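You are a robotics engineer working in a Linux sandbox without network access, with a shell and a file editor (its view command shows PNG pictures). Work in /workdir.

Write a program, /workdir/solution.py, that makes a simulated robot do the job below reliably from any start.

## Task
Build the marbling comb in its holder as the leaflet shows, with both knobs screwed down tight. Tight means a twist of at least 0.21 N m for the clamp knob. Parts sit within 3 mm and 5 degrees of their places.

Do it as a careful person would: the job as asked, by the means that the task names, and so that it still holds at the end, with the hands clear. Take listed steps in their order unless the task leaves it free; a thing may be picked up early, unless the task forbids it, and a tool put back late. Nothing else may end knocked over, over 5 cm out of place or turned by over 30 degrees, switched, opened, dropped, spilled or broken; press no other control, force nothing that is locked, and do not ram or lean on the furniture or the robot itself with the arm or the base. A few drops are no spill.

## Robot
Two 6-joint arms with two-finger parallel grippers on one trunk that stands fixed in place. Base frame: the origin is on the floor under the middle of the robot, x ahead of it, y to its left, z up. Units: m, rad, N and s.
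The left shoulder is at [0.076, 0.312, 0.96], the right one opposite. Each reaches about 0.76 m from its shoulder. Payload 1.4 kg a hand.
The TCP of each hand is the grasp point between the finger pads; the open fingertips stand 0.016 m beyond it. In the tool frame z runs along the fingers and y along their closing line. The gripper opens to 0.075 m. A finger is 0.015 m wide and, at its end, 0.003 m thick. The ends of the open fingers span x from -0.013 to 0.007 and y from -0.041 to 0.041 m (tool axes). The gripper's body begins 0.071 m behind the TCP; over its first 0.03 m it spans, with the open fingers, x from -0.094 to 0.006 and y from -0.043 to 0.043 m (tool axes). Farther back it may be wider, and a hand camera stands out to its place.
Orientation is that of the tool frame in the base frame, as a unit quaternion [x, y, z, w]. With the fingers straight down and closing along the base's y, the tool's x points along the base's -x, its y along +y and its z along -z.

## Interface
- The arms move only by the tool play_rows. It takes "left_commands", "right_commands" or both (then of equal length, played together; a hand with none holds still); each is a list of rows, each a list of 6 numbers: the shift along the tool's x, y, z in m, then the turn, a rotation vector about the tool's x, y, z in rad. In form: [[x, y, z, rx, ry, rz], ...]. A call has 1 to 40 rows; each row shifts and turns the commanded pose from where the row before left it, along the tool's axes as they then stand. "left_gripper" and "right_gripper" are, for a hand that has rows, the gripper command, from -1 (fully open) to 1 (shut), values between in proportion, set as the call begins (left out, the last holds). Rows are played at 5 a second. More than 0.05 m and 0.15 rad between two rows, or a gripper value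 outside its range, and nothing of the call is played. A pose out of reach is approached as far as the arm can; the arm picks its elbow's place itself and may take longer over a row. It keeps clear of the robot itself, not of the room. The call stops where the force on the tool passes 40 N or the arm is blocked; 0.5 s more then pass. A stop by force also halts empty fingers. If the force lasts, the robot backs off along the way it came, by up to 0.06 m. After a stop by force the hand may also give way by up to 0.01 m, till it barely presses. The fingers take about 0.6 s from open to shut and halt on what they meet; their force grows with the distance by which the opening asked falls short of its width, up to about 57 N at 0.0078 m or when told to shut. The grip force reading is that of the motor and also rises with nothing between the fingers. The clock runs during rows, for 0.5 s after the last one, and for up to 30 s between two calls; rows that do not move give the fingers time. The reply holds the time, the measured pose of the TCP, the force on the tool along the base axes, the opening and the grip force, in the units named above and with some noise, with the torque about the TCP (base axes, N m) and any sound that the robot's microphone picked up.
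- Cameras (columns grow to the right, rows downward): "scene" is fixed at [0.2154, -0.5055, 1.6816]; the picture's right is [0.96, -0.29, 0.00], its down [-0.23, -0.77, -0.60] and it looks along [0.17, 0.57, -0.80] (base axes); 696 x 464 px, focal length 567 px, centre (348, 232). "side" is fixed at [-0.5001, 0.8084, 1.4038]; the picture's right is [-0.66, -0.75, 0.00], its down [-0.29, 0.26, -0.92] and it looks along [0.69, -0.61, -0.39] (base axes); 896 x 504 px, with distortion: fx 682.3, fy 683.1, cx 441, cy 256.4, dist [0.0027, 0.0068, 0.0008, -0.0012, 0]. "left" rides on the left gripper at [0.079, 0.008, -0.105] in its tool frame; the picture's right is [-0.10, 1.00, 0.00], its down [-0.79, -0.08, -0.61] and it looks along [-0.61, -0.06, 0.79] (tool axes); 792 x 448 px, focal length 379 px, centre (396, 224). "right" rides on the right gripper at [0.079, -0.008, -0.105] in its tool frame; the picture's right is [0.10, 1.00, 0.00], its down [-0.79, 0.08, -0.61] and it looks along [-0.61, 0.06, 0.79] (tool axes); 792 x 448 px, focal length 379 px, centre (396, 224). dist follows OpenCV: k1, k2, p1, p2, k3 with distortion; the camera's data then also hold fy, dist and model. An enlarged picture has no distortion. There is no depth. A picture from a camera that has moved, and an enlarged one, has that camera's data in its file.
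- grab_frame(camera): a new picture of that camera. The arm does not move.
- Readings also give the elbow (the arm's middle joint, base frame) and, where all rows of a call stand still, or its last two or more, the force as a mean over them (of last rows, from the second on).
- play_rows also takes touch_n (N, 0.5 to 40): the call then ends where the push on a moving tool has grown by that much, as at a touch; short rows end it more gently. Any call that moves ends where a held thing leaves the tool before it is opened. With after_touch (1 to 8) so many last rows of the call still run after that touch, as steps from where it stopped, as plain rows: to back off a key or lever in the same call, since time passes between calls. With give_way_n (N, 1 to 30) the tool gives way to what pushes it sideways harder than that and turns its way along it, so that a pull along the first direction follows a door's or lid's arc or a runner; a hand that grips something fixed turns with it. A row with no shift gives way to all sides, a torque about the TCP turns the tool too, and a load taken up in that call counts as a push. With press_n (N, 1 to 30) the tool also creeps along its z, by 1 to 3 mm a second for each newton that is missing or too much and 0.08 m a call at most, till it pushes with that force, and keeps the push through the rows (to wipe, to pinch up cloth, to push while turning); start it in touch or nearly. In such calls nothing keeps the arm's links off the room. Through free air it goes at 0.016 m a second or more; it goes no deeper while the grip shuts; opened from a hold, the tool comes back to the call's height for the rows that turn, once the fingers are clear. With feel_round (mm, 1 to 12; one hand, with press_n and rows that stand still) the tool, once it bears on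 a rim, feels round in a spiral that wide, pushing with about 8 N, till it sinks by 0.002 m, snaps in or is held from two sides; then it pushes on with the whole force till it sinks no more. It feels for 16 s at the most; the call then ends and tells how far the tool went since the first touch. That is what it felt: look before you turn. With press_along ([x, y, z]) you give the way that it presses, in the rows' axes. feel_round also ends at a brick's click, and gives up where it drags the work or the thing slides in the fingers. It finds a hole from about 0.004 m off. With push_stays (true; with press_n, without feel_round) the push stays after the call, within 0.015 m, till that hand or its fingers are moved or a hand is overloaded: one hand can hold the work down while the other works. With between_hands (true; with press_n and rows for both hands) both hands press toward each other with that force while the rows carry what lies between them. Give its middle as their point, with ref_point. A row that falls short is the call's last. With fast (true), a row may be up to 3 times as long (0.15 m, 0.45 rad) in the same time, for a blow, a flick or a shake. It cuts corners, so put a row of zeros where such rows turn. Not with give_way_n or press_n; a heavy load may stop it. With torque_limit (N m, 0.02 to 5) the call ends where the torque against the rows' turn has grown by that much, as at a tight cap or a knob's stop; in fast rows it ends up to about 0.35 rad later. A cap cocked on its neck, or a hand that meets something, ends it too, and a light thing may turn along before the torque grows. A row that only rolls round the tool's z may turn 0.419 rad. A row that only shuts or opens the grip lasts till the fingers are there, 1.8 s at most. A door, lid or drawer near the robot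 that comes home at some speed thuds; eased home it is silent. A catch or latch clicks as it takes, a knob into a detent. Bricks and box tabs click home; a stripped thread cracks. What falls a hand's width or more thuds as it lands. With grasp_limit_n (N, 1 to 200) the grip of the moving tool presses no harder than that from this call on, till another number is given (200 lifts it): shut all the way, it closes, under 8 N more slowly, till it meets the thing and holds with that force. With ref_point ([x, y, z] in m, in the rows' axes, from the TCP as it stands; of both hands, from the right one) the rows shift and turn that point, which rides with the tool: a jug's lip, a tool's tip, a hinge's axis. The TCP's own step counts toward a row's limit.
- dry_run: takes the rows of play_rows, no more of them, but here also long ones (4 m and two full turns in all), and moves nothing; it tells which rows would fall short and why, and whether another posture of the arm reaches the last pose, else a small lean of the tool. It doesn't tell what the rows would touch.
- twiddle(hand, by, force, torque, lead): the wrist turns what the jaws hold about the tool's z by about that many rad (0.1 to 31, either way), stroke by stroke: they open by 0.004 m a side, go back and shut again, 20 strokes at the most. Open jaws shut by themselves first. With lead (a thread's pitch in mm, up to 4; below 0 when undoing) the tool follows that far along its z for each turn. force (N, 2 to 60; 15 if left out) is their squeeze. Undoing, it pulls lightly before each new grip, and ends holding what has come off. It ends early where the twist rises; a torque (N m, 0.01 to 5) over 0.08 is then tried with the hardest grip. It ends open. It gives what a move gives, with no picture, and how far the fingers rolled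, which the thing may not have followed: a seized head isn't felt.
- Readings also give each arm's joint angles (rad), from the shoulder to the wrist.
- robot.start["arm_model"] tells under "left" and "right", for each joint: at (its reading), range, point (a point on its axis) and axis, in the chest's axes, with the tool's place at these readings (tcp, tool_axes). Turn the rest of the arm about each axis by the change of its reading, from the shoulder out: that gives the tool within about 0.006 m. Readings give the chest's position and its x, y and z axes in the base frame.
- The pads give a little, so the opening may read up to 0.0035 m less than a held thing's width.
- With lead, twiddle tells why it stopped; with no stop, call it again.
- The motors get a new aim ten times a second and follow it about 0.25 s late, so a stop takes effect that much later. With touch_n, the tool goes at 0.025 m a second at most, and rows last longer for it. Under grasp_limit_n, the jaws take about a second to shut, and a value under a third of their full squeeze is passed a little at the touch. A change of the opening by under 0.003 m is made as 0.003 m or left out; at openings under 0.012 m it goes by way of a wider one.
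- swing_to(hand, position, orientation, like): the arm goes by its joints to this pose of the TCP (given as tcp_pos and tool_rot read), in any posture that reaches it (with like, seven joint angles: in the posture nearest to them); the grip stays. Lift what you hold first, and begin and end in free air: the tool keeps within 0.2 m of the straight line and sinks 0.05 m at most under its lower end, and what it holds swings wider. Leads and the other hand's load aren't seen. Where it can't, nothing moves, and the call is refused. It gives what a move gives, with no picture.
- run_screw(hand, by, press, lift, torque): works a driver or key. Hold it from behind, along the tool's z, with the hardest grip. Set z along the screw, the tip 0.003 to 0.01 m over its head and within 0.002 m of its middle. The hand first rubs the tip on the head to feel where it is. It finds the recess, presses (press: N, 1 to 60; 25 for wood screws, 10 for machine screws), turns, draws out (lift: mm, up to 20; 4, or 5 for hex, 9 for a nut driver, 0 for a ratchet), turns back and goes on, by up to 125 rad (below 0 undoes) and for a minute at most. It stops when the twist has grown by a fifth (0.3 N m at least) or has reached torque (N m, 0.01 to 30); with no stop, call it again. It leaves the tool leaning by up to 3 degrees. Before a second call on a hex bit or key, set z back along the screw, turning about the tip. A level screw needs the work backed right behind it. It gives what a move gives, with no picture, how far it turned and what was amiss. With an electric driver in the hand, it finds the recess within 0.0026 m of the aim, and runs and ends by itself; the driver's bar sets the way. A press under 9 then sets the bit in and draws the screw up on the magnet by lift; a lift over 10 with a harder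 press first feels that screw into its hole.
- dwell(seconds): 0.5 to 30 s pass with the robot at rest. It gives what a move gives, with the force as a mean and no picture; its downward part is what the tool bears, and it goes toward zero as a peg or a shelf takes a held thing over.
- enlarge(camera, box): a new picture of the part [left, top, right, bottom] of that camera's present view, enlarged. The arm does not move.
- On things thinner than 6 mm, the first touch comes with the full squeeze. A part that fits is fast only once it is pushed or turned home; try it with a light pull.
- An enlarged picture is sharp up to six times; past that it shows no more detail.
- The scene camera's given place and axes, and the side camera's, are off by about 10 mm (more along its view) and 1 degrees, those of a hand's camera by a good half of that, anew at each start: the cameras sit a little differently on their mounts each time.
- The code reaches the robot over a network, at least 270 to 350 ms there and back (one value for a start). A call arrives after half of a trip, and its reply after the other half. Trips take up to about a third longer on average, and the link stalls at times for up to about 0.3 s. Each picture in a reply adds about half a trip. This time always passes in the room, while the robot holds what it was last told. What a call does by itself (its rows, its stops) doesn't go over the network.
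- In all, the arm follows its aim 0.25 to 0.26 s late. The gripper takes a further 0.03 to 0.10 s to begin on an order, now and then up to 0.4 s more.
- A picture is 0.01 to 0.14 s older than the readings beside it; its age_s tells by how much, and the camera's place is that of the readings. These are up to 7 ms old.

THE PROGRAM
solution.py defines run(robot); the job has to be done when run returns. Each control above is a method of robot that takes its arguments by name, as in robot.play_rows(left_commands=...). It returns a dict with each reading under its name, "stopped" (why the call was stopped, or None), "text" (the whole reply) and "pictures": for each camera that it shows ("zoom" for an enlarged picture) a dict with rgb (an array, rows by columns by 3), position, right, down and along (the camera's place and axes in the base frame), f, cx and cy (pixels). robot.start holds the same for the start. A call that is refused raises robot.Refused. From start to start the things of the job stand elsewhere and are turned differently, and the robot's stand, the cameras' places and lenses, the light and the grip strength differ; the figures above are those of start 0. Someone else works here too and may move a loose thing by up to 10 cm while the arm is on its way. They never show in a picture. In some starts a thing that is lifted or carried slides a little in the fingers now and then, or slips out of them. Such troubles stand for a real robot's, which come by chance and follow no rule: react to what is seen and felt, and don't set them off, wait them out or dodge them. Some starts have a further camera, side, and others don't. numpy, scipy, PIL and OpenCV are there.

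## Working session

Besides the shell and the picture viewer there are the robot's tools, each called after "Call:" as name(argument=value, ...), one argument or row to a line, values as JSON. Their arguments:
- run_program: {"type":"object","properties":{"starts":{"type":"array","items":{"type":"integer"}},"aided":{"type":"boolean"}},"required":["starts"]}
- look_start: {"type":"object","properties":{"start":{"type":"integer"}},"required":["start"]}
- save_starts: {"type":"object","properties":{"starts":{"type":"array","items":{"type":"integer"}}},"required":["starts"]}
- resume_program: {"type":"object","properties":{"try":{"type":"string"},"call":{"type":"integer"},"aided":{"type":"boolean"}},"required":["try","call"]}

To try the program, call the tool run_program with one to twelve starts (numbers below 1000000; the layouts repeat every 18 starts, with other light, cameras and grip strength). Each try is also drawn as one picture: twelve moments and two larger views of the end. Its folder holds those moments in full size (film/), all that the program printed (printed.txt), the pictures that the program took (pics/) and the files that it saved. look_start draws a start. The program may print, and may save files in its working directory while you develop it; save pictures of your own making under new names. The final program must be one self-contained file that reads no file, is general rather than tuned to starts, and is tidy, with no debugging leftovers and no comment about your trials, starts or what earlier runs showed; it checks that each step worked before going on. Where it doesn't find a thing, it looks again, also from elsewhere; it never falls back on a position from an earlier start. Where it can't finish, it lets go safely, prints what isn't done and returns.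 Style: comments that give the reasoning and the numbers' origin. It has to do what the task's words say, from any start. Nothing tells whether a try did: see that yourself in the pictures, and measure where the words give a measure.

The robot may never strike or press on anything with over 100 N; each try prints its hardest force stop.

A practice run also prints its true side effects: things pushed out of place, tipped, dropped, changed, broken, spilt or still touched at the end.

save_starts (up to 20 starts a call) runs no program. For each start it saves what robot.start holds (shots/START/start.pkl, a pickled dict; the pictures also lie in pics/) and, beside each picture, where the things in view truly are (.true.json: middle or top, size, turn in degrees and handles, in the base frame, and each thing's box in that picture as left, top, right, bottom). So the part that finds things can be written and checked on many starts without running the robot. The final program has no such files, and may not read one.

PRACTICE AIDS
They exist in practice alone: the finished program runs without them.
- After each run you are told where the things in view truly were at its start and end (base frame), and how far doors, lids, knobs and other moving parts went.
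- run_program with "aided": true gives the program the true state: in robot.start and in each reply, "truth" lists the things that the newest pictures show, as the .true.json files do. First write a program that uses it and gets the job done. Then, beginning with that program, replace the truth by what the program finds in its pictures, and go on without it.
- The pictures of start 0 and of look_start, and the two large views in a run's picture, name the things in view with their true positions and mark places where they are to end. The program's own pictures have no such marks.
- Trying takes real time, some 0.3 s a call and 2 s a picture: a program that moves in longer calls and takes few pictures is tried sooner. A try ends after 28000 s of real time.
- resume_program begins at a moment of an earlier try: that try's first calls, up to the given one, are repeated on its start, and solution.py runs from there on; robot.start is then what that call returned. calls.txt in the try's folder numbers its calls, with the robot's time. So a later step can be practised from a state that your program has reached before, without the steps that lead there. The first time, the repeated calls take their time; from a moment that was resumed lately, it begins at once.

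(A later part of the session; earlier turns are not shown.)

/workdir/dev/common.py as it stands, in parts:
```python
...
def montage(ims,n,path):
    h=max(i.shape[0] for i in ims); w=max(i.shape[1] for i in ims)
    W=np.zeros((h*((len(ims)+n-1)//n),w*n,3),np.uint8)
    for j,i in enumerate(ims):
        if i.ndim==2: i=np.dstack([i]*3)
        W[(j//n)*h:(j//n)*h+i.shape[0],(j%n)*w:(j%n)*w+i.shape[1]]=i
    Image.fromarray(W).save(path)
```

Call:
run_program(
  starts=[0,1,2,3,4,5,6,7,8],
)

```text
start 0: the program ran to its end; ended at 60 s after 34 calls; force stops 0; side effects: none; picture: runs/008_start0/film.png
truly, at the start (base frame, m): thin pin middle [0.361, 0.327, 0.774], turned 105.0 degrees; thick pin middle [0.371, 0.288, 0.774], turned 105.0 degrees; thin pin middle [0.399, 0.337, 0.774], turned 105.0 degrees; guide peg middle [0.594, 0.235, 0.751], turned 132.0 degrees; thick pin middle [0.439, 0.348, 0.774], turned 105.0 degrees; thin pin middle [0.448, 0.309, 0.774], turned 105.0 degrees; thick pin middle [0.477, 0.358, 0.774], turned 105.0 degrees; thin pin middle [0.487, 0.319, 0.774], turned 105.0 degrees; thick pin middle [0.479, -0.228, 0.774], turned 96.0 degrees; thin pin middle [0.484, -0.267, 0.774], turned 96.0 degrees; guide peg middle [0.37, -0.21, 0.746], turned -20.0 degrees; thick pin middle [0.523, -0.265, 0.774], turned 96.0 degrees; thin pin middle [0.559, -0.219, 0.774], turned 96.0 degrees; thick pin middle [0.563, -0.261, 0.774], turned 96.0 degrees; thin pin middle [0.6, -0.217, 0.774], turned 96.0 degrees; cork strip middle [0.464, -0.007, 0.754], turned -98.0 degrees
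truly, at the end (base frame, m): thin pin middle [0.361, 0.327, 0.774], turned 105.0 degrees; thick pin middle [0.371, 0.288, 0.774], turned 105.0 degrees; thin pin middle [0.399, 0.337, 0.774], turned 105.0 degrees; guide peg middle [0.594, 0.235, 0.751], turned 132.0 degrees; thick pin middle [0.439, 0.348, 0.774], turned 105.0 degrees; thin pin middle [0.448, 0.309, 0.774], turned 105.0 degrees; thick pin middle [0.477, 0.358, 0.774], turned 105.0 degrees; thin pin middle [0.487, 0.319, 0.774], turned 105.0 degrees; thick pin middle [0.479, -0.228, 0.774], turned 96.0 degrees; thin pin middle [0.484, -0.267, 0.774], turned 96.0 degrees; guide peg middle [0.37, -0.21, 0.746], turned -20.0 degrees; thick pin middle [0.523, -0.265, 0.774], turned 96.0 degrees; thin pin middle [0.559, -0.219, 0.774], turned 96.0 degrees; thick pin middle [0.563, -0.261, 0.774], turned 96.0 degrees; thin pin middle [0.6, -0.217, 0.774], turned 96.0 degrees; cork strip middle [0.464, -0.007, 0.754], turned -98.0 degrees
left [1, 1, 1, 1, 1, 1]
right [1, 1, 0, 0, 0, 1]
[ 0.5673  0.007   0.8127 -0.0493] [-2.5 -0.  -0.3 -0.9 -0.4  1.8] [-3.6  0.4  0.1  6.6  1.4  0.6]

start 1: the program ran to its end; ended at 61 s after 34 calls; force stops 0; side effects: none; picture: runs/008_start1/film.png
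truly, at the start (base frame, m): thin pin middle [0.478, 0.35, 0.774], turned 85.0 degrees; thick pin middle [0.474, 0.31, 0.774], turned 85.0 degrees; thin pin middle [0.518, 0.346, 0.774], turned 85.0 degrees; guide peg middle [0.477, 0.409, 0.746], turned 66.0 degrees; thick pin middle [0.559, 0.343, 0.774], turned 85.0 degrees; thin pin middle [0.554, 0.303, 0.774], turned 85.0 degrees; thick pin middle [0.597, 0.339, 0.774], turned 85.0 degrees; thin pin middle [0.594, 0.299, 0.774], turned 85.0 degrees; thick pin middle [0.432, -0.198, 0.774], turned 79.0 degrees; thin pin middle [0.426, -0.236, 0.774], turned 79.0 degrees; guide peg middle [0.373, 0.009, 0.746], turned 62.0 degrees; thick pin middle [0.464, -0.246, 0.774], turned 79.0 degrees; thin pin middle [0.512, -0.213, 0.774], turned 79.0 degrees; thick pin middle [0.503, -0.254, 0.774], turned 79.0 degrees; thin pin middle [0.552, -0.222, 0.774], turned 79.0 degrees; cork strip middle [0.526, 0.084, 0.754], turned -93.0 degrees
truly, at the end (base frame, m): thin pin middle [0.478, 0.35, 0.774], turned 85.0 degrees; thick pin middle [0.474, 0.31, 0.774], turned 85.0 degrees; thin pin middle [0.518, 0.346, 0.774], turned 85.0 degrees; guide peg middle [0.477, 0.409, 0.746], turned 66.0 degrees; thick pin middle [0.559, 0.343, 0.774], turned 85.0 degrees; thin pin middle [0.554, 0.303, 0.774], turned 85.0 degrees; thick pin middle [0.597, 0.339, 0.774], turned 85.0 degrees; thin pin middle [0.594, 0.299, 0.774], turned 85.0 degrees; thick pin middle [0.432, -0.198, 0.774], turned 79.0 degrees; thin pin middle [0.426, -0.236, 0.774], turned 79.0 degrees; guide peg middle [0.373, 0.009, 0.746], turned 62.0 degrees; thick pin middle [0.464, -0.246, 0.774], turned 79.0 degrees; thin pin middle [0.512, -0.213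, 0.774], turned 79.0 degrees; thick pin middle [0.503, -0.254, 0.774], turned 79.0 degrees; thin pin middle [0.552, -0.222, 0.774], turned 79.0 degrees; cork strip middle [0.526, 0.084, 0.754], turned -93.0 degrees
left [1, 1, 1, 1, 1, 1]
right [1, 0, 0, 0, 1, 1]
[ 0.6264  0.0712  0.8086 -0.0122] [-0.6  0.2 -0.1 -1.1 -0.8  0.6] [-0.5  0.9 -0.2  0.9 -1.3 -3.3]

start 2: the program ran to its end; ended at 57 s after 34 calls; force stops 0; side effects: none; picture: runs/008_start2/film.png
truly, at the start (base frame, m): thin pin middle [0.481, 0.295, 0.774], turned 67.0 degrees; thick pin middle [0.466, 0.258, 0.774], turned 67.0 degrees; thin pin middle [0.518, 0.28, 0.774], turned 67.0 degrees; guide peg middle [0.503, -0.067, 0.746], turned 113.0 degrees; thick pin middle [0.557, 0.264, 0.774], turned 67.0 degrees; thin pin middle [0.54, 0.227, 0.774], turned 67.0 degrees; thick pin middle [0.592, 0.249, 0.774], turned 67.0 degrees; thin pin middle [0.577, 0.212, 0.774], turned 67.0 degrees; thick pin middle [0.485, -0.317, 0.774], turned 100.0 degrees; thin pin middle [0.493, -0.355, 0.774], turned 100.0 degrees; guide peg middle [0.714, -0.304, 0.746], turned -160.0 degrees; thick pin middle [0.532, -0.35, 0.774], turned 100.0 degrees; thin pin middle [0.565, -0.302, 0.774], turned 100.0 degrees; thick pin middle [0.571, -0.343, 0.774], turned 100.0 degrees; thin pin middle [0.605, -0.296, 0.774], turned 100.0 degrees; cork strip middle [0.438, -0.031, 0.754], turned -85.0 degrees
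truly, at the end (base frame, m): thin pin middle [0.481, 0.295, 0.774], turned 67.0 degrees; thick pin middle [0.466, 0.258, 0.774], turned 67.0 degrees; thin pin middle [0.518, 0.28, 0.774], turned 67.0 degrees; guide peg middle [0.503, -0.067, 0.746], turned 113.0 degrees; thick pin middle [0.557, 0.264, 0.774], turned 67.0 degrees; thin pin middle [0.54, 0.227, 0.774], turned 67.0 degrees; thick pin middle [0.592, 0.249, 0.774], turned 67.0 degrees; thin pin middle [0.577, 0.212, 0.774], turned 67.0 degrees; thick pin middle [0.485, -0.317, 0.774], turned 100.0 degrees; thin pin middle [0.493, -0.355, 0.774], turned 100.0 degrees; guide peg middle [0.714, -0.304, 0.746], turned -160.0 degrees; thick pin middle [0.532, -0.35, 0.774], turned 100.0 degrees; thin pin middle [0.565, -0.302, 0.774], turned 100.0 degrees; thick pin middle [0.571, -0.343, 0.774], turned 100.0 degrees; thin pin middle [0.605, -0.296, 0.774], turned 100.0 degrees; cork strip middle [0.438, -0.031, 0.754], turned -85.0 degrees
left [1, 0, 0, 1, 1, 1]
right [1, 1, 1, 1, 1, 1]
[ 0.5709 -0.0847  0.8105 -0.0225] [-1.2  0.5 -0.4 -0.4 -0.4 -3.8] [-0.1  0.5  0.2  2.4 -4.  -0.3]

start 3: the program ran to its end; ended at 55 s after 34 calls; force stops 0; side effects: none; picture: runs/008_start3/film.png
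truly, at the start (base frame, m): thin pin middle [0.406, 0.364, 0.774], turned 91.0 degrees; thick pin middle [0.406, 0.324, 0.774], turned 91.0 degrees; thin pin middle [0.446, 0.365, 0.774], turned 91.0 degrees; guide peg middle [0.56, 0.07, 0.746], turned -96.0 degrees; thick pin middle [0.487, 0.366, 0.774], turned 91.0 degrees; thin pin middle [0.486, 0.325, 0.774], turned 91.0 degrees; thick pin middle [0.526, 0.366, 0.774], turned 91.0 degrees; thin pin middle [0.526, 0.326, 0.774], turned 91.0 degrees; thick pin middle [0.437, -0.203, 0.774], turned 93.0 degrees; thin pin middle [0.44, -0.242, 0.774], turned 93.0 degrees; guide peg middle [0.446, -0.292, 0.746], turned -109.0 degrees; thick pin middle [0.48, -0.242, 0.774], turned 93.0 degrees; thin pin middle [0.518, -0.198, 0.774], turned 93.0 degrees; thick pin middle [0.52, -0.24, 0.774], turned 93.0 degrees; thin pin middle [0.558, -0.196, 0.774], turned 93.0 degrees; cork strip middle [0.483, 0.071, 0.754], turned -87.0 degrees
truly, at the end (base frame, m): thin pin middle [0.406, 0.364, 0.774], turned 91.0 degrees; thick pin middle [0.406, 0.324, 0.774], turned 91.0 degrees; thin pin middle [0.446, 0.365, 0.774], turned 91.0 degrees; guide peg middle [0.56, 0.07, 0.746], turned -96.0 degrees; thick pin middle [0.487, 0.366, 0.774], turned 91.0 degrees; thin pin middle [0.486, 0.325, 0.774], turned 91.0 degrees; thick pin middle [0.526, 0.366, 0.774], turned 91.0 degrees; thin pin middle [0.526, 0.326, 0.774], turned 91.0 degrees; thick pin middle [0.437, -0.203, 0.774], turned 93.0 degrees; thin pin middle [0.44, -0.242, 0.774], turned 93.0 degrees; guide peg middle [0.446, -0.292, 0.746], turned -109.0 degrees; thick pin middle [0.48, -0.242, 0.774], turned 93.0 degrees; thin pin middle [0.518, -0.198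, 0.774], turned 93.0 degrees; thick pin middle [0.52, -0.24, 0.774], turned 93.0 degrees; thin pin middle [0.558, -0.196, 0.774], turned 93.0 degrees; cork strip middle [0.483, 0.071, 0.754], turned -87.0 degrees
left [1, 1, 1, 1, 1, 1]
right [1, 0, 1, 1, 1, 1]
[0.615  0.0359 0.8107 0.0127] [ 0.4  0.2  0.3  3.2  0.6 -2. ] [ 0.3  0.6 -0.1  1.8  1.3 -2.4]

start 4: the program ran to its end; ended at 55 s after 34 calls; force stops 0; side effects: none; picture: runs/008_start4/film.png
truly, at the start (base frame, m): thin pin middle [0.501, 0.266, 0.774], turned 96.0 degrees; thick pin middle [0.505, 0.227, 0.774], turned 96.0 degrees; thin pin middle [0.54, 0.271, 0.774], turned 96.0 degrees; guide peg middle [0.335, 0.051, 0.746], turned 38.0 degrees; thick pin middle [0.581, 0.276, 0.774], turned 96.0 degrees; thin pin middle [0.584, 0.235, 0.774], turned 96.0 degrees; thick pin middle [0.62, 0.279, 0.774], turned 96.0 degrees; thin pin middle [0.624, 0.239, 0.774], turned 96.0 degrees; thick pin middle [0.403, -0.316, 0.774], turned 97.0 degrees; thin pin middle [0.41, -0.355, 0.774], turned 97.0 degrees; guide peg middle [0.353, -0.226, 0.746], turned 105.0 degrees; thick pin middle [0.449, -0.351, 0.774], turned 97.0 degrees; thin pin middle [0.484, -0.305, 0.774], turned 97.0 degrees; thick pin middle [0.489, -0.346, 0.774], turned 97.0 degrees; thin pin middle [0.524, -0.3, 0.774], turned 97.0 degrees; cork strip middle [0.485, -0.042, 0.754], turned -91.0 degrees
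truly, at the end (base frame, m): thin pin middle [0.501, 0.266, 0.774], turned 96.0 degrees; thick pin middle [0.505, 0.227, 0.774], turned 96.0 degrees; thin pin middle [0.54, 0.271, 0.774], turned 96.0 degrees; guide peg middle [0.335, 0.051, 0.746], turned 38.0 degrees; thick pin middle [0.581, 0.276, 0.774], turned 96.0 degrees; thin pin middle [0.584, 0.235, 0.774], turned 96.0 degrees; thick pin middle [0.62, 0.279, 0.774], turned 96.0 degrees; thin pin middle [0.624, 0.239, 0.774], turned 96.0 degrees; thick pin middle [0.403, -0.316, 0.774], turned 97.0 degrees; thin pin middle [0.41, -0.355, 0.774], turned 97.0 degrees; guide peg middle [0.353, -0.226, 0.746], turned 105.0 degrees; thick pin middle [0.449, -0.351, 0.774], turned 97.0 degrees; thin pin middle [0.484, -0.305, 0.774], turned 97.0 degrees; thick pin middle [0.489, -0.346, 0.774], turned 97.0 degrees; thin pin middle [0.524, -0.3, 0.774], turned 97.0 degrees; cork strip middle [0.485, -0.042, 0.754], turned -91.0 degrees
left [1, 1, 0, 1, 1, 1]
right [1, 1, 1, 1, 1, 1]
[ 0.5629 -0.0684  0.8116  0.0039] [-0.1  0.6  0.   3.2  0.1  0.2] [ 0.4  0.   0.3  2.5 -0.5 -1.7]

start 5: the program ran to its end; ended at 57 s after 34 calls; force stops 0; side effects: none; picture: runs/008_start5/film.png
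truly, at the start (base frame, m): thin pin middle [0.395, 0.298, 0.774], turned 52.0 degrees; thick pin middle [0.37, 0.267, 0.774], turned 52.0 degrees; thin pin middle [0.427, 0.274, 0.774], turned 52.0 degrees; guide peg middle [0.512, 0.092, 0.746], turned -116.0 degrees; thick pin middle [0.46, 0.249, 0.774], turned 52.0 degrees; thin pin middle [0.434, 0.218, 0.774], turned 52.0 degrees; thick pin middle [0.49, 0.225, 0.774], turned 52.0 degrees; thin pin middle [0.465, 0.193, 0.774], turned 52.0 degrees; thick pin middle [0.371, -0.232, 0.774], turned 89.0 degrees; thin pin middle [0.372, -0.271, 0.774], turned 89.0 degrees; guide peg middle [0.607, -0.255, 0.746], turned -50.0 degrees; thick pin middle [0.411, -0.274, 0.774], turned 89.0 degrees; thin pin middle [0.452, -0.232, 0.774], turned 89.0 degrees; thick pin middle [0.451, -0.274, 0.774], turned 89.0 degrees; thin pin middle [0.493, -0.234, 0.774], turned 89.0 degrees; cork strip middle [0.437, -0.013, 0.754], turned -90.0 degrees
truly, at the end (base frame, m): thin pin middle [0.395, 0.298, 0.774], turned 52.0 degrees; thick pin middle [0.37, 0.267, 0.774], turned 52.0 degrees; thin pin middle [0.427, 0.274, 0.774], turned 52.0 degrees; guide peg middle [0.512, 0.092, 0.746], turned -116.0 degrees; thick pin middle [0.46, 0.249, 0.774], turned 52.0 degrees; thin pin middle [0.434, 0.218, 0.774], turned 52.0 degrees; thick pin middle [0.49, 0.225, 0.774], turned 52.0 degrees; thin pin middle [0.465, 0.193, 0.774], turned 52.0 degrees; thick pin middle [0.371, -0.232, 0.774], turned 89.0 degrees; thin pin middle [0.372, -0.271, 0.774], turned 89.0 degrees; guide peg middle [0.607, -0.255, 0.746], turned -50.0 degrees; thick pin middle [0.411, -0.274, 0.774], turned 89.0 degrees; thin pin middle [0.452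, -0.232, 0.774], turned 89.0 degrees; thick pin middle [0.451, -0.274, 0.774], turned 89.0 degrees; thin pin middle [0.493, -0.234, 0.774], turned 89.0 degrees; cork strip middle [0.437, -0.013, 0.754], turned -90.0 degrees
left [1, 0, 0, 1, 1, 1]
right [1, 1, 1, 1, 1, 1]
[ 0.5634 -0.0236  0.8125 -0.0047] [-0.1  0.1  0.1  2.6 -0.9 -0.3] [-0.1  0.6 -0.4  3.9 -1.7  0.6]

start 6: the program ran to its end; ended at 62 s after 34 calls; force stops 0; side effects: none; picture: runs/008_start6/film.png
truly, at the start (base frame, m): thin pin middle [0.435, 0.274, 0.774], turned 90.0 degrees; thick pin middle [0.435, 0.234, 0.774], turned 90.0 degrees; thin pin middle [0.475, 0.274, 0.774], turned 90.0 degrees; guide peg middle [0.555, -0.065, 0.746], turned 122.0 degrees; thick pin middle [0.516, 0.275, 0.774], turned 90.0 degrees; thin pin middle [0.515, 0.234, 0.774], turned 90.0 degrees; thick pin middle [0.555, 0.274, 0.774], turned 90.0 degrees; thin pin middle [0.555, 0.234, 0.774], turned 90.0 degrees; thick pin middle [0.434, -0.275, 0.774], turned 90.0 degrees; thin pin middle [0.435, -0.314, 0.774], turned 90.0 degrees; guide peg middle [0.677, -0.329, 0.746], turned 32.0 degrees; thick pin middle [0.475, -0.316, 0.774], turned 90.0 degrees; thin pin middle [0.516, -0.274, 0.774], turned 90.0 degrees; thick pin middle [0.515, -0.316, 0.774], turned 90.0 degrees; thin pin middle [0.556, -0.275, 0.774], turned 90.0 degrees; cork strip middle [0.508, -0.02, 0.754], turned -90.0 degrees
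truly, at the end (base frame, m): thin pin middle [0.435, 0.274, 0.774], turned 90.0 degrees; thick pin middle [0.435, 0.234, 0.774], turned 90.0 degrees; thin pin middle [0.475, 0.274, 0.774], turned 90.0 degrees; guide peg middle [0.555, -0.065, 0.746], turned 122.0 degrees; thick pin middle [0.516, 0.275, 0.774], turned 90.0 degrees; thin pin middle [0.515, 0.234, 0.774], turned 90.0 degrees; thick pin middle [0.555, 0.274, 0.774], turned 90.0 degrees; thin pin middle [0.555, 0.234, 0.774], turned 90.0 degrees; thick pin middle [0.434, -0.275, 0.774], turned 90.0 degrees; thin pin middle [0.435, -0.314, 0.774], turned 90.0 degrees; guide peg middle [0.677, -0.329, 0.746], turned 32.0 degrees; thick pin middle [0.475, -0.316, 0.774], turned 90.0 degrees; thin pin middle [0.516, -0.274, 0.774], turned 90.0 degrees; thick pin middle [0.515, -0.316, 0.774], turned 90.0 degrees; thin pin middle [0.556, -0.275, 0.774], turned 90.0 degrees; cork strip middle [0.508, -0.02, 0.754], turned -90.0 degrees
left [1, 0, 0, 1, 1, 1]
right [1, 0, 1, 1, 1, 1]
[ 0.6237 -0.0077  0.809   0.0197] [ 2.   0.8 -0.1  2.5 -1.9  0.4] [-0.2  0.7 -0.4 -0.4  3.5  1.5]

start 7: the program ran to its end; ended at 57 s after 34 calls; force stops 0; side effects: none; picture: runs/008_start7/film.png
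truly, at the start (base frame, m): thin pin middle [0.344, 0.284, 0.774], turned 94.0 degrees; thick pin middle [0.347, 0.244, 0.774], turned 94.0 degrees; thin pin middle [0.384, 0.286, 0.774], turned 94.0 degrees; guide peg middle [0.563, 0.323, 0.746], turned -158.0 degrees; thick pin middle [0.425, 0.29, 0.774], turned 94.0 degrees; thin pin middle [0.427, 0.249, 0.774], turned 94.0 degrees; thick pin middle [0.464, 0.291, 0.774], turned 94.0 degrees; thin pin middle [0.466, 0.251, 0.774], turned 94.0 degrees; thick pin middle [0.437, -0.191, 0.774], turned 77.0 degrees; thin pin middle [0.429, -0.23, 0.774], turned 77.0 degrees; guide peg middle [0.305, 0.035, 0.746], turned 137.0 degrees; thick pin middle [0.467, -0.241, 0.774], turned 77.0 degrees; thin pin middle [0.516, -0.208, 0.774], turned 77.0 degrees; thick pin middle [0.506, -0.249, 0.774], turned 77.0 degrees; thin pin middle [0.556, -0.218, 0.774], turned 77.0 degrees; cork strip middle [0.461, 0.017, 0.754], turned -95.0 degrees
truly, at the end (base frame, m): thin pin middle [0.344, 0.284, 0.774], turned 94.0 degrees; thick pin middle [0.347, 0.244, 0.774], turned 94.0 degrees; thin pin middle [0.384, 0.286, 0.774], turned 94.0 degrees; guide peg middle [0.563, 0.323, 0.746], turned -158.0 degrees; thick pin middle [0.425, 0.29, 0.774], turned 94.0 degrees; thin pin middle [0.427, 0.249, 0.774], turned 94.0 degrees; thick pin middle [0.464, 0.291, 0.774], turned 94.0 degrees; thin pin middle [0.466, 0.251, 0.774], turned 94.0 degrees; thick pin middle [0.437, -0.191, 0.774], turned 77.0 degrees; thin pin middle [0.429, -0.23, 0.774], turned 77.0 degrees; guide peg middle [0.305, 0.035, 0.746], turned 137.0 degrees; thick pin middle [0.467, -0.241, 0.774], turned 77.0 degrees; thin pin middle [0.516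, -0.208, 0.774], turned 77.0 degrees; thick pin middle [0.506, -0.249, 0.774], turned 77.0 degrees; thin pin middle [0.556, -0.218, 0.774], turned 77.0 degrees; cork strip middle [0.461, 0.017, 0.754], turned -95.0 degrees
left [1, 1, 1, 1, 1, 1]
right [1, 1, 0, 1, 1, 1]
[ 0.567   0.0235  0.8129 -0.0128] [-0.6 -0.2  0.1  0.9 -0.6  1.9] [-1.1  0.1  0.3  2.9  1.4 -1.1]

start 8: the program ran to its end; ended at 59 s after 34 calls; force stops 0; side effects: none; picture: runs/008_start8/film.png
truly, at the start (base frame, m): thin pin middle [0.403, 0.379, 0.774], turned 95.0 degrees; thick pin middle [0.406, 0.339, 0.774], turned 95.0 degrees; thin pin middle [0.442, 0.383, 0.774], turned 95.0 degrees; guide peg middle [0.577, 0.456, 0.746], turned -91.0 degrees; thick pin middle [0.483, 0.387, 0.774], turned 95.0 degrees; thin pin middle [0.486, 0.346, 0.774], turned 95.0 degrees; thick pin middle [0.522, 0.389, 0.774], turned 95.0 degrees; thin pin middle [0.525, 0.35, 0.774], turned 95.0 degrees; thick pin middle [0.368, -0.182, 0.774], turned 108.0 degrees; thin pin middle [0.381, -0.219, 0.774], turned 108.0 degrees; guide peg middle [0.652, -0.064, 0.746], turned 117.0 degrees; thick pin middle [0.419, -0.208, 0.774], turned 108.0 degrees; thin pin middle [0.445, -0.156, 0.774], turned 108.0 degrees; thick pin middle [0.457, -0.196, 0.774], turned 108.0 degrees; thin pin middle [0.484, -0.145, 0.774], turned 108.0 degrees; cork strip middle [0.473, 0.06, 0.754], turned -84.0 degrees
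truly, at the end (base frame, m): thin pin middle [0.403, 0.379, 0.774], turned 95.0 degrees; thick pin middle [0.406, 0.339, 0.774], turned 95.0 degrees; thin pin middle [0.442, 0.383, 0.774], turned 95.0 degrees; guide peg middle [0.577, 0.456, 0.746], turned -91.0 degrees; thick pin middle [0.483, 0.387, 0.774], turned 95.0 degrees; thin pin middle [0.486, 0.346, 0.774], turned 95.0 degrees; thick pin middle [0.522, 0.389, 0.774], turned 95.0 degrees; thin pin middle [0.525, 0.35, 0.774], turned 95.0 degrees; thick pin middle [0.368, -0.182, 0.774], turned 108.0 degrees; thin pin middle [0.381, -0.219, 0.774], turned 108.0 degrees; guide peg middle [0.652, -0.064, 0.746], turned 117.0 degrees; thick pin middle [0.419, -0.208, 0.774], turned 108.0 degrees; thin pin middle [0.445, -0.156, 0.774], turned 108.0 degrees; thick pin middle [0.457, -0.196, 0.774], turned 108.0 degrees; thin pin middle [0.484, -0.145, 0.774], turned 108.0 degrees; cork strip middle [0.473, 0.06, 0.754], turned -84.0 degrees
left [1, 1, 1, 1, 1, 1]
right [1, 0, 0, 1, 1, 1]
[ 0.5786  0.0762  0.8098 -0.0073] [-1.6  0.1 -0.1 -1.3  3.2 -2.5] [ 0.3  0.4 -0.1 -0.6 -1.8 -0. ]
```

Call:
run_program(
  starts=[9,10,11,12,13,14,15,16,17],
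)

```text
start 9: the program ran to its end; ended at 57 s after 34 calls; force stops 0; side effects: none; picture: runs/009_start9/film.png
truly, at the start (base frame, m): thin pin middle [0.441, 0.342, 0.774], turned 120.0 degrees; thick pin middle [0.461, 0.308, 0.774], turned 120.0 degrees; thin pin middle [0.475, 0.362, 0.774], turned 120.0 degrees; guide peg middle [0.748, 0.389, 0.746], turned 40.0 degrees; thick pin middle [0.511, 0.384, 0.774], turned 120.0 degrees; thin pin middle [0.53, 0.348, 0.774], turned 120.0 degrees; thick pin middle [0.544, 0.403, 0.774], turned 120.0 degrees; thin pin middle [0.565, 0.368, 0.774], turned 120.0 degrees; thick pin middle [0.448, -0.148, 0.774], turned 88.0 degrees; thin pin middle [0.448, -0.187, 0.774], turned 88.0 degrees; guide peg middle [0.359, 0.03, 0.746], turned -106.0 degrees; thick pin middle [0.487, -0.19, 0.774], turned 88.0 degrees; thin pin middle [0.529, -0.149, 0.774], turned 88.0 degrees; thick pin middle [0.527, -0.191, 0.774], turned 88.0 degrees; thin pin middle [0.57, -0.152, 0.774], turned 88.0 degrees; cork strip middle [0.499, 0.057, 0.754], turned -91.0 degrees
truly, at the end (base frame, m): thin pin middle [0.441, 0.342, 0.774], turned 120.0 degrees; thick pin middle [0.461, 0.308, 0.774], turned 120.0 degrees; thin pin middle [0.475, 0.362, 0.774], turned 120.0 degrees; guide peg middle [0.748, 0.389, 0.746], turned 40.0 degrees; thick pin middle [0.511, 0.384, 0.774], turned 120.0 degrees; thin pin middle [0.53, 0.348, 0.774], turned 120.0 degrees; thick pin middle [0.544, 0.403, 0.774], turned 120.0 degrees; thin pin middle [0.565, 0.368, 0.774], turned 120.0 degrees; thick pin middle [0.448, -0.148, 0.774], turned 88.0 degrees; thin pin middle [0.448, -0.187, 0.774], turned 88.0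 degrees; guide peg middle [0.359, 0.03, 0.746], turned -106.0 degrees; thick pin middle [0.487, -0.19, 0.774], turned 88.0 degrees; thin pin middle [0.529, -0.149, 0.774], turned 88.0 degrees; thick pin middle [0.527, -0.191, 0.774], turned 88.0 degrees; thin pin middle [0.57, -0.152, 0.774], turned 88.0 degrees; cork strip middle [0.499, 0.057, 0.754], turned -91.0 degrees
left [1, 1, 1, 1, 1, 1]
right [1, 0, 0, 1, 1, 1]
[ 0.6345  0.0706  0.81   -0.0147] [-0.4  0.2 -0.4 -2.7 -1.4 -0.9] [-1.4  0.6 -0.5 -0.5  1.  -2.1]

start 10: the program ran to its end; ended at 62 s after 34 calls; force stops 0; side effects: none; picture: runs/009_start10/film.png
truly, at the start (base frame, m): thin pin middle [0.451, 0.206, 0.774], turned 93.0 degrees; thick pin middle [0.453, 0.166, 0.774], turned 93.0 degrees; thin pin middle [0.491, 0.208, 0.774], turned 93.0 degrees; guide peg middle [0.527, 0.3, 0.746], turned 144.0 degrees; thick pin middle [0.532, 0.211, 0.774], turned 93.0 degrees; thin pin middle [0.533, 0.17, 0.774], turned 93.0 degrees; thick pin middle [0.571, 0.212, 0.774], turned 93.0 degrees; thin pin middle [0.573, 0.172, 0.774], turned 93.0 degrees; thick pin middle [0.501, -0.334, 0.774], turned 75.0 degrees; thin pin middle [0.492, -0.373, 0.774], turned 75.0 degrees; guide peg middle [0.58, -0.281, 0.746], turned 92.0 degrees; thick pin middle [0.529, -0.385, 0.774], turned 75.0 degrees; thin pin middle [0.579, -0.355, 0.774], turned 75.0 degrees; thick pin middle [0.568, -0.395, 0.774], turned 75.0 degrees; thin pin middle [0.618, -0.367, 0.774], turned 75.0 degrees; cork strip middle [0.578, -0.033, 0.754], turned -90.0 degrees
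truly, at the end (base frame, m): thin pin middle [0.451, 0.206, 0.774], turned 93.0 degrees; thick pin middle [0.453, 0.166, 0.774], turned 93.0 degrees; thin pin middle [0.491, 0.208, 0.774], turned 93.0 degrees; guide peg middle [0.527, 0.3, 0.746], turned 144.0 degrees; thick pin middle [0.532, 0.211, 0.774], turned 93.0 degrees; thin pin middle [0.533, 0.17, 0.774], turned 93.0 degrees; thick pin middle [0.571, 0.212, 0.774], turned 93.0 degrees; thin pin middle [0.573, 0.172, 0.774], turned 93.0 degrees; thick pin middle [0.501, -0.334, 0.774], turned 75.0 degrees; thin pin middle [0.492, -0.373, 0.774], turned 75.0 degrees; guide peg middle [0.58, -0.281, 0.746], turned 92.0 degrees; thick pin middle [0.529, -0.385, 0.774], turned 75.0 degrees; thin pin middle [0.579, -0.355, 0.774], turned 75.0 degrees; thick pin middle [0.568, -0.395, 0.774], turned 75.0 degrees; thin pin middle [0.618, -0.367, 0.774], turned 75.0 degrees; cork strip middle [0.578, -0.033, 0.754], turned -90.0 degrees
left [1, 0, 0, 0, 1, 1]
right [1, 1, 1, 1, 1, 1]
[ 0.674  -0.0785  0.8088 -0.0152] [-0.7  0.7 -0.7 -0.7 -1.   4.2] [-1.   0.7 -0.2  1.5  0.2  0.4]

start 11: the program ran to its end; ended at 58 s after 34 calls; force stops 0; side effects: none; picture: runs/009_start11/film.png
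truly, at the start (base frame, m): thin pin middle [0.416, 0.231, 0.774], turned 67.0 degrees; thick pin middle [0.401, 0.195, 0.774], turned 67.0 degrees; thin pin middle [0.453, 0.216, 0.774], turned 67.0 degrees; guide peg middle [0.305, 0.142, 0.746], turned 47.0 degrees; thick pin middle [0.492, 0.2, 0.774], turned 67.0 degrees; thin pin middle [0.475, 0.163, 0.774], turned 67.0 degrees; thick pin middle [0.527, 0.185, 0.774], turned 67.0 degrees; thin pin middle [0.511, 0.148, 0.774], turned 67.0 degrees; thick pin middle [0.449, -0.314, 0.774], turned 99.0 degrees; thin pin middle [0.456, -0.353, 0.774], turned 99.0 degrees; guide peg middle [0.629, -0.381, 0.746], turned -54.0 degrees; thick pin middle [0.495, -0.349, 0.774], turned 99.0 degrees; thin pin middle [0.529, -0.301, 0.774], turned 99.0 degrees; thick pin middle [0.535, -0.343, 0.774], turned 99.0 degrees; thin pin middle [0.569, -0.296, 0.774], turned 99.0 degrees; cork strip middle [0.464, -0.066, 0.754], turned -97.0 degrees
truly, at the end (base frame, m): thin pin middle [0.416, 0.231, 0.774], turned 67.0 degrees; thick pin middle [0.401, 0.195, 0.774], turned 67.0 degrees; thin pin middle [0.453, 0.216, 0.774], turned 67.0 degrees; guide peg middle [0.305, 0.142, 0.746], turned 47.0 degrees; thick pin middle [0.492, 0.2, 0.774], turned 67.0 degrees; thin pin middle [0.475, 0.163, 0.774], turned 67.0 degrees; thick pin middle [0.527, 0.185, 0.774], turned 67.0 degrees; thin pin middle [0.511, 0.148, 0.774], turned 67.0 degrees; thick pin middle [0.449, -0.314, 0.774], turned 99.0 degrees; thin pin middle [0.456, -0.353, 0.774], turned 99.0 degrees; guide peg middle [0.629, -0.381, 0.746], turned -54.0 degrees; thick pin middle [0.495, -0.349, 0.774], turned 99.0 degrees; thin pin middle [0.529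, -0.301, 0.774], turned 99.0 degrees; thick pin middle [0.535, -0.343, 0.774], turned 99.0 degrees; thin pin middle [0.569, -0.296, 0.774], turned 99.0 degrees; cork strip middle [0.464, -0.066, 0.754], turned -97.0 degrees
left [1, 0, 0, 1, 1, 1]
right [1, 1, 1, 1, 1, 1]
[ 0.58   -0.0615  0.8091  0.0197] [ 2.8  0.8 -0.1  1.5 -3.5 -3.5] [ 0.5  0.4 -0.2 -1.7  1.1 -0.7]

start 12: the program ran to its end; ended at 67 s after 34 calls; force stops 0; side effects: none; picture: runs/009_start12/film.png
truly, at the start (base frame, m): thin pin middle [0.487, 0.236, 0.774], turned 99.0 degrees; thick pin middle [0.493, 0.197, 0.774], turned 99.0 degrees; thin pin middle [0.527, 0.242, 0.774], turned 99.0 degrees; guide peg middle [0.544, 0.312, 0.746], turned 51.0 degrees; thick pin middle [0.567, 0.249, 0.774], turned 99.0 degrees; thin pin middle [0.572, 0.209, 0.774], turned 99.0 degrees; thick pin middle [0.606, 0.254, 0.774], turned 99.0 degrees; thin pin middle [0.612, 0.214, 0.774], turned 99.0 degrees; thick pin middle [0.448, -0.321, 0.774], turned 94.0 degrees; thin pin middle [0.452, -0.36, 0.774], turned 94.0 degrees; guide peg middle [0.421, -0.118, 0.746], turned 2.0 degrees; thick pin middle [0.491, -0.36, 0.774], turned 94.0 degrees; thin pin middle [0.529, -0.315, 0.774], turned 94.0 degrees; thick pin middle [0.531, -0.357, 0.774], turned 94.0 degrees; thin pin middle [0.57, -0.314, 0.774], turned 94.0 degrees; cork strip middle [0.563, -0.112, 0.754], turned -93.0 degrees
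truly, at the end (base frame, m): thin pin middle [0.487, 0.236, 0.774], turned 99.0 degrees; thick pin middle [0.493, 0.197, 0.774], turned 99.0 degrees; thin pin middle [0.527, 0.242, 0.774], turned 99.0 degrees; guide peg middle [0.544, 0.312, 0.746], turned 51.0 degrees; thick pin middle [0.567, 0.249, 0.774], turned 99.0 degrees; thin pin middle [0.572, 0.209, 0.774], turned 99.0 degrees; thick pin middle [0.606, 0.254, 0.774], turned 99.0 degrees; thin pin middle [0.612, 0.214, 0.774], turned 99.0 degrees; thick pin middle [0.448, -0.321, 0.774], turned 94.0 degrees; thin pin middle [0.452, -0.36, 0.774], turned 94.0 degrees; guide peg middle [0.421, -0.118, 0.746], turned 2.0 degrees; thick pin middle [0.491, -0.36, 0.774], turned 94.0 degrees; thin pin middle [0.529, -0.315, 0.774], turned 94.0 degrees; thick pin middle [0.531, -0.357, 0.774], turned 94.0 degrees; thin pin middle [0.57, -0.314, 0.774], turned 94.0 degrees; cork strip middle [0.563, -0.112, 0.754], turned -93.0 degrees
left [1, 0, 0, 0, 0, 0]
right [1, 0, 1, 1, 1, 1]
[ 0.6739 -0.0908  0.8098 -0.04  ] [-1.7 -0.4 -0.1 -3.  -0.7 -1.3] [-2.5  0.5  0.3  2.5  0.9  2. ]

start 13: the program ran to its end; ended at 62 s after 34 calls; force stops 0; side effects: none; picture: runs/009_start13/film.png
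truly, at the start (base frame, m): thin pin middle [0.44, 0.207, 0.774], turned 78.0 degrees; thick pin middle [0.432, 0.168, 0.774], turned 78.0 degrees; thin pin middle [0.48, 0.199, 0.774], turned 78.0 degrees; guide peg middle [0.697, 0.24, 0.746], turned -93.0 degrees; thick pin middle [0.52, 0.191, 0.774], turned 78.0 degrees; thin pin middle [0.51, 0.151, 0.774], turned 78.0 degrees; thick pin middle [0.558, 0.182, 0.774], turned 78.0 degrees; thin pin middle [0.549, 0.143, 0.774], turned 78.0 degrees; thick pin middle [0.471, -0.299, 0.774], turned 72.0 degrees; thin pin middle [0.46, -0.337, 0.774], turned 72.0 degrees; guide peg middle [0.38, -0.39, 0.746], turned -172.0 degrees; thick pin middle [0.496, -0.351, 0.774], turned 72.0 degrees; thin pin middle [0.548, -0.324, 0.774], turned 72.0 degrees; thick pin middle [0.534, -0.363, 0.774], turned 72.0 degrees; thin pin middle [0.586, -0.338, 0.774], turned 72.0 degrees; cork strip middle [0.521, -0.081, 0.754], turned -96.0 degrees
truly, at the end (base frame, m): thin pin middle [0.44, 0.207, 0.774], turned 78.0 degrees; thick pin middle [0.432, 0.168, 0.774], turned 78.0 degrees; thin pin middle [0.48, 0.199, 0.774], turned 78.0 degrees; guide peg middle [0.697, 0.24, 0.746], turned -93.0 degrees; thick pin middle [0.52, 0.191, 0.774], turned 78.0 degrees; thin pin middle [0.51, 0.151, 0.774], turned 78.0 degrees; thick pin middle [0.558, 0.182, 0.774], turned 78.0 degrees; thin pin middle [0.549, 0.143, 0.774], turned 78.0 degrees; thick pin middle [0.471, -0.299, 0.774], turned 72.0 degrees; thin pin middle [0.46, -0.337, 0.774], turned 72.0 degrees; guide peg middle [0.38, -0.39, 0.746], turned -172.0 degrees; thick pin middle [0.496, -0.351, 0.774], turned 72.0 degrees; thin pin middle [0.548, -0.324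, 0.774], turned 72.0 degrees; thick pin middle [0.534, -0.363, 0.774], turned 72.0 degrees; thin pin middle [0.586, -0.338, 0.774], turned 72.0 degrees; cork strip middle [0.521, -0.081, 0.754], turned -96.0 degrees
left [1, 0, 0, 1, 1, 1]
right [1, 0, 1, 1, 1, 1]
[ 0.6305 -0.0768  0.8088 -0.0108] [-0.1  0.8 -0.9 -1.2 -0.7 -2.5] [-0.2  0.4 -0.1 -0.4 -1.3 -0.1]

start 14: the program ran to its end; ended at 57 s after 34 calls; force stops 0; side effects: none; picture: runs/009_start14/film.png
truly, at the start (base frame, m): thin pin middle [0.435, 0.224, 0.774], turned 90.0 degrees; thick pin middle [0.435, 0.184, 0.774], turned 90.0 degrees; thin pin middle [0.475, 0.224, 0.774], turned 90.0 degrees; guide peg middle [0.612, 0.162, 0.746], turned -151.0 degrees; thick pin middle [0.516, 0.225, 0.774], turned 90.0 degrees; thin pin middle [0.515, 0.184, 0.774], turned 90.0 degrees; thick pin middle [0.555, 0.224, 0.774], turned 90.0 degrees; thin pin middle [0.555, 0.184, 0.774], turned 90.0 degrees; thick pin middle [0.434, -0.325, 0.774], turned 90.0 degrees; thin pin middle [0.436, -0.364, 0.774], turned 90.0 degrees; guide peg middle [0.712, -0.12, 0.746], turned -32.0 degrees; thick pin middle [0.475, -0.366, 0.774], turned 90.0 degrees; thin pin middle [0.516, -0.324, 0.774], turned 90.0 degrees; thick pin middle [0.515, -0.366, 0.774], turned 90.0 degrees; thin pin middle [0.556, -0.325, 0.774], turned 90.0 degrees; cork strip middle [0.508, -0.07, 0.754], turned -90.0 degrees
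truly, at the end (base frame, m): thin pin middle [0.435, 0.224, 0.774], turned 90.0 degrees; thick pin middle [0.435, 0.184, 0.774], turned 90.0 degrees; thin pin middle [0.475, 0.224, 0.774], turned 90.0 degrees; guide peg middle [0.612, 0.162, 0.746], turned -151.0 degrees; thick pin middle [0.516, 0.225, 0.774], turned 90.0 degrees; thin pin middle [0.515, 0.184, 0.774], turned 90.0 degrees; thick pin middle [0.555, 0.224, 0.774], turned 90.0 degrees; thin pin middle [0.555, 0.184, 0.774], turned 90.0 degrees; thick pin middle [0.434, -0.325, 0.774], turned 90.0 degrees; thin pin middle [0.436, -0.364, 0.774], turned 90.0 degrees; guide peg middle [0.712, -0.12, 0.746], turned -32.0 degrees; thick pin middle [0.475, -0.366, 0.774], turned 90.0 degrees; thin pin middle [0.516, -0.324, 0.774], turned 90.0 degrees; thick pin middle [0.515, -0.366, 0.774], turned 90.0 degrees; thin pin middle [0.556, -0.325, 0.774], turned 90.0 degrees; cork strip middle [0.508, -0.07, 0.754], turned -90.0 degrees
left [1, 0, 0, 1, 1, 1]
right [1, 1, 1, 1, 1, 1]
[ 0.6247 -0.0577  0.8096  0.0269] [ 1.   0.6  0.   2.4  1.2 -3.3] [ 2.5  0.1  0.  -1.  -3.5  1.6]

start 15: the program ran to its end; ended at 58 s after 34 calls; force stops 0; side effects: none; picture: runs/009_start15/film.png
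truly, at the start (base frame, m): thin pin middle [0.452, 0.241, 0.774], turned 90.0 degrees; thick pin middle [0.452, 0.201, 0.774], turned 90.0 degrees; thin pin middle [0.492, 0.241, 0.774], turned 90.0 degrees; guide peg middle [0.368, 0.074, 0.746], turned 157.0 degrees; thick pin middle [0.533, 0.242, 0.774], turned 90.0 degrees; thin pin middle [0.532, 0.201, 0.774], turned 90.0 degrees; thick pin middle [0.572, 0.241, 0.774], turned 90.0 degrees; thin pin middle [0.572, 0.201, 0.774], turned 90.0 degrees; thick pin middle [0.471, -0.301, 0.774], turned 98.0 degrees; thin pin middle [0.478, -0.34, 0.774], turned 98.0 degrees; guide peg middle [0.391, -0.245, 0.746], turned -14.0 degrees; thick pin middle [0.517, -0.336, 0.774], turned 98.0 degrees; thin pin middle [0.552, -0.289, 0.774], turned 98.0 degrees; thick pin middle [0.557, -0.331, 0.774], turned 98.0 degrees; thin pin middle [0.592, -0.285, 0.774], turned 98.0 degrees; cork strip middle [0.505, 0.001, 0.754], turned -91.0 degrees
truly, at the end (base frame, m): thin pin middle [0.452, 0.241, 0.774], turned 90.0 degrees; thick pin middle [0.452, 0.201, 0.774], turned 90.0 degrees; thin pin middle [0.492, 0.241, 0.774], turned 90.0 degrees; guide peg middle [0.368, 0.074, 0.746], turned 157.0 degrees; thick pin middle [0.533, 0.242, 0.774], turned 90.0 degrees; thin pin middle [0.532, 0.201, 0.774], turned 90.0 degrees; thick pin middle [0.572, 0.241, 0.774], turned 90.0 degrees; thin pin middle [0.572, 0.201, 0.774], turned 90.0 degrees; thick pin middle [0.471, -0.301, 0.774], turned 98.0 degrees; thin pin middle [0.478, -0.34, 0.774], turned 98.0 degrees; guide peg middle [0.391, -0.245, 0.746], turned -14.0 degrees; thick pin middle [0.517, -0.336, 0.774], turned 98.0 degrees; thin pin middle [0.552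, -0.289, 0.774], turned 98.0 degrees; thick pin middle [0.557, -0.331, 0.774], turned 98.0 degrees; thin pin middle [0.592, -0.285, 0.774], turned 98.0 degrees; cork strip middle [0.505, 0.001, 0.754], turned -91.0 degrees
left [1, 0, 1, 1, 1, 0]
right [1, 1, 1, 1, 1, 1]
[ 0.6199 -0.0214  0.81    0.0007] [-0.5  0.4 -0.1  1.3  1.3 -3.7] [ 0.6  0.3  0.2  1.1 -1.3 -2. ]

start 16: the program ran to its end; ended at 56 s after 34 calls; force stops 0; side effects: none; picture: runs/009_start16/film.png
truly, at the start (base frame, m): thin pin middle [0.491, 0.284, 0.774], turned 97.0 degrees; thick pin middle [0.496, 0.244, 0.774], turned 97.0 degrees; thin pin middle [0.53, 0.289, 0.774], turned 97.0 degrees; guide peg middle [0.373, 0.242, 0.746], turned -155.0 degrees; thick pin middle [0.571, 0.295, 0.774], turned 97.0 degrees; thin pin middle [0.575, 0.254, 0.774], turned 97.0 degrees; thick pin middle [0.61, 0.299, 0.774], turned 97.0 degrees; thin pin middle [0.615, 0.259, 0.774], turned 97.0 degrees; thick pin middle [0.473, -0.278, 0.774], turned 120.0 degrees; thin pin middle [0.494, -0.312, 0.774], turned 120.0 degrees; guide peg middle [0.561, -0.122, 0.746], turned 170.0 degrees; thick pin middle [0.529, -0.293, 0.774], turned 120.0 degrees; thin pin middle [0.543, -0.236, 0.774], turned 120.0 degrees; thick pin middle [0.563, -0.273, 0.774], turned 120.0 degrees; thin pin middle [0.578, -0.217, 0.774], turned 120.0 degrees; cork strip middle [0.508, 0.03, 0.754], turned -90.0 degrees
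truly, at the end (base frame, m): thin pin middle [0.491, 0.284, 0.774], turned 97.0 degrees; thick pin middle [0.496, 0.244, 0.774], turned 97.0 degrees; thin pin middle [0.53, 0.289, 0.774], turned 97.0 degrees; guide peg middle [0.373, 0.242, 0.746], turned -155.0 degrees; thick pin middle [0.571, 0.295, 0.774], turned 97.0 degrees; thin pin middle [0.575, 0.254, 0.774], turned 97.0 degrees; thick pin middle [0.61, 0.299, 0.774], turned 97.0 degrees; thin pin middle [0.615, 0.259, 0.774], turned 97.0 degrees; thick pin middle [0.473, -0.278, 0.774], turned 120.0 degrees; thin pin middle [0.494, -0.312, 0.774], turned 120.0 degrees; guide peg middle [0.561, -0.122, 0.746], turned 170.0 degrees; thick pin middle [0.529, -0.293, 0.774], turned 120.0 degrees; thin pin middle [0.543, -0.236, 0.774], turned 120.0 degrees; thick pin middle [0.563, -0.273, 0.774], turned 120.0 degrees; thin pin middle [0.578, -0.217, 0.774], turned 120.0 degrees; cork strip middle [0.508, 0.03, 0.754], turned -90.0 degrees
left [1, 0, 1, 1, 1, 1]
right [1, 0, 1, 1, 1, 1]
[ 0.6238  0.012   0.8099 -0.0346] [-2.5  0.4 -0.4 -1.6  1.8  0.7] [-2.2  0.6  0.2  2.8  0.5  1.9]

start 17: the program ran to its end; ended at 57 s after 34 calls; force stops 0; side effects: none; picture: runs/009_start17/film.png
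truly, at the start (base frame, m): thin pin middle [0.464, 0.325, 0.774], turned 93.0 degrees; thick pin middle [0.466, 0.285, 0.774], turned 93.0 degrees; thin pin middle [0.504, 0.327, 0.774], turned 93.0 degrees; guide peg middle [0.399, 0.237, 0.746], turned -31.0 degrees; thick pin middle [0.545, 0.33, 0.774], turned 93.0 degrees; thin pin middle [0.546, 0.289, 0.774], turned 93.0 degrees; thick pin middle [0.584, 0.331, 0.774], turned 93.0 degrees; thin pin middle [0.586, 0.291, 0.774], turned 93.0 degrees; thick pin middle [0.403, -0.278, 0.774], turned 116.0 degrees; thin pin middle [0.421, -0.313, 0.774], turned 116.0 degrees; guide peg middle [0.594, -0.261, 0.746], turned 95.0 degrees; thick pin middle [0.457, -0.297, 0.774], turned 116.0 degrees; thin pin middle [0.476, -0.242, 0.774], turned 116.0 degrees; thick pin middle [0.493, -0.28, 0.774], turned 116.0 degrees; thin pin middle [0.513, -0.225, 0.774], turned 116.0 degrees; cork strip middle [0.508, -0.02, 0.754], turned -90.0 degrees
truly, at the end (base frame, m): thin pin middle [0.464, 0.325, 0.774], turned 93.0 degrees; thick pin middle [0.466, 0.285, 0.774], turned 93.0 degrees; thin pin middle [0.504, 0.327, 0.774], turned 93.0 degrees; guide peg middle [0.399, 0.237, 0.746], turned -31.0 degrees; thick pin middle [0.545, 0.33, 0.774], turned 93.0 degrees; thin pin middle [0.546, 0.289, 0.774], turned 93.0 degrees; thick pin middle [0.584, 0.331, 0.774], turned 93.0 degrees; thin pin middle [0.586, 0.291, 0.774], turned 93.0 degrees; thick pin middle [0.403, -0.278, 0.774], turned 116.0 degrees; thin pin middle [0.421, -0.313, 0.774], turned 116.0 degrees; guide peg middle [0.594, -0.261, 0.746], turned 95.0 degrees; thick pin middle [0.457, -0.297, 0.774], turned 116.0 degrees; thin pin middle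 [0.476, -0.242, 0.774], turned 116.0 degrees; thick pin middle [0.493, -0.28, 0.774], turned 116.0 degrees; thin pin middle [0.513, -0.225, 0.774], turned 116.0 degrees; cork strip middle [0.508, -0.02, 0.754], turned -90.0 degrees
left [1, 0, 1, 1, 1, 1]
right [1, 1, 1, 1, 1, 1]
[ 0.6202 -0.007   0.8093  0.0232] [0.1 0.6 0.  2.9 2.9 1.6] [ 1.9  0.5 -0.2 -0.2 -1.3 -0.9]
```

```bash
cd /workdir; grep -E "^(play|look|sight)" runs/008_start1/log.txt | cut -c1-170 | tail -32; cd dev; python -c "
from common import *
d=pickle.load(open('../runs/008_start1/survey.pkl','rb'))
montage([cv2.resize(v['rgb'],None,fx=.66,fy=.66,interpolation=cv2.INTER_AREA) for v in d['views'][7:]],3,'../v/a.png')"
```

```text
play left 28.7 5 [0.2478 0.4504 1.0221] [ 2.2 -0.4 -2.1] [-0.4  0.1 -0.5] [-0.6 -0.2 -1.6] 0.0 
look right [0.48 0.34 0.34] [-0.06 -0.04 -0.01]
play right 32.4 11 [ 0.4229 -0.0817  0.9998] [-2.9  1.7  0.2] [-0.2  0.1  0. ] [-0.9  0.  -0.5] 0.0 
look right [0.45 0.31 0.14] [-0.01  0.04  0.01]
sight right 0 0.99 680
play right 35.4 4 [ 0.3033 -0.0998  0.9786] [-3.3 -0.3  1.4] [ 0.2  0.1 -0. ] [1.7 0.8 0.3] 0.0 
look right [ 0.37 -0.15 -0.49] [-0.07  0.15 -0.1 ]
sight right 0 0.96 109
sight right 0 0.93 107
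sight right 0 0.97 111
sight right 0 0.96 109
play right 39.6 1 [ 0.3031 -0.1002  0.9781] [-3.1  0.1  1.9] [ 0.2 -0.   0.1] [ 0.98  0.87 -0.11] 0.0 
play right 40.7 1 [ 0.303  -0.1003  0.9781] [-3.1  0.2  1.9] [ 0.2 -0.   0.1] [0.91 0.5  0.49] 0.0 
play right 43.4 9 [ 0.4186 -0.3297  0.9489] [ 1.4 -0.3  1.2] [ 0.1 -0.   0.3] [-0.3  0.4 -1.1] 0.0 
look right [1.09 1.27 0.11] [-0.16 -0.    0.28]
sight right 0 0.98 169
sight right 0 0.98 168
sight right 0 0.98 168
sight right 0 0.98 168
play right 48.0 6 [ 0.4972 -0.2759  1.0091] [ 1.7 36.1 12.7] [-2.3  1.4 -1.9] [-2.5 -1.  -2.3] 0.0 
look right [0.22 0.5  0.36] [-0.01  0.06  0.04]
sight right 0 0.92 218
sight right 0 0.92 219
sight right 0 0.92 218
sight right 0 0.92 218
play right 53.6 8 [ 0.5322 -0.0293  0.9386] [4.1 0.9 1.4] [-0.  -0.6 -0.4] [-0.4  0.  -0.8] 0.0 
look right [0.08 0.72 0.43] [-0.09 -0.04 -0.11]
sight right 0 0.99 638
play right 57.6 9 [ 0.3564 -0.3035  0.9501] [ 3.5  3.6 -0. ] [ 0.1 -0.3  0.1] [ 1.9 -1.1  0.3] 0.0 
look right [-0.01  1.21  0.14] [-0.04  0.01  0.14]
sight right 0 0.97 406
play right 60.8 5 [ 0.2468 -0.4479  1.0203] [ 3.2 -2.1 -0.2] [ 0.3 -0.4  0.3] [ 0.2 -0.4  0.3] 0.0 
```

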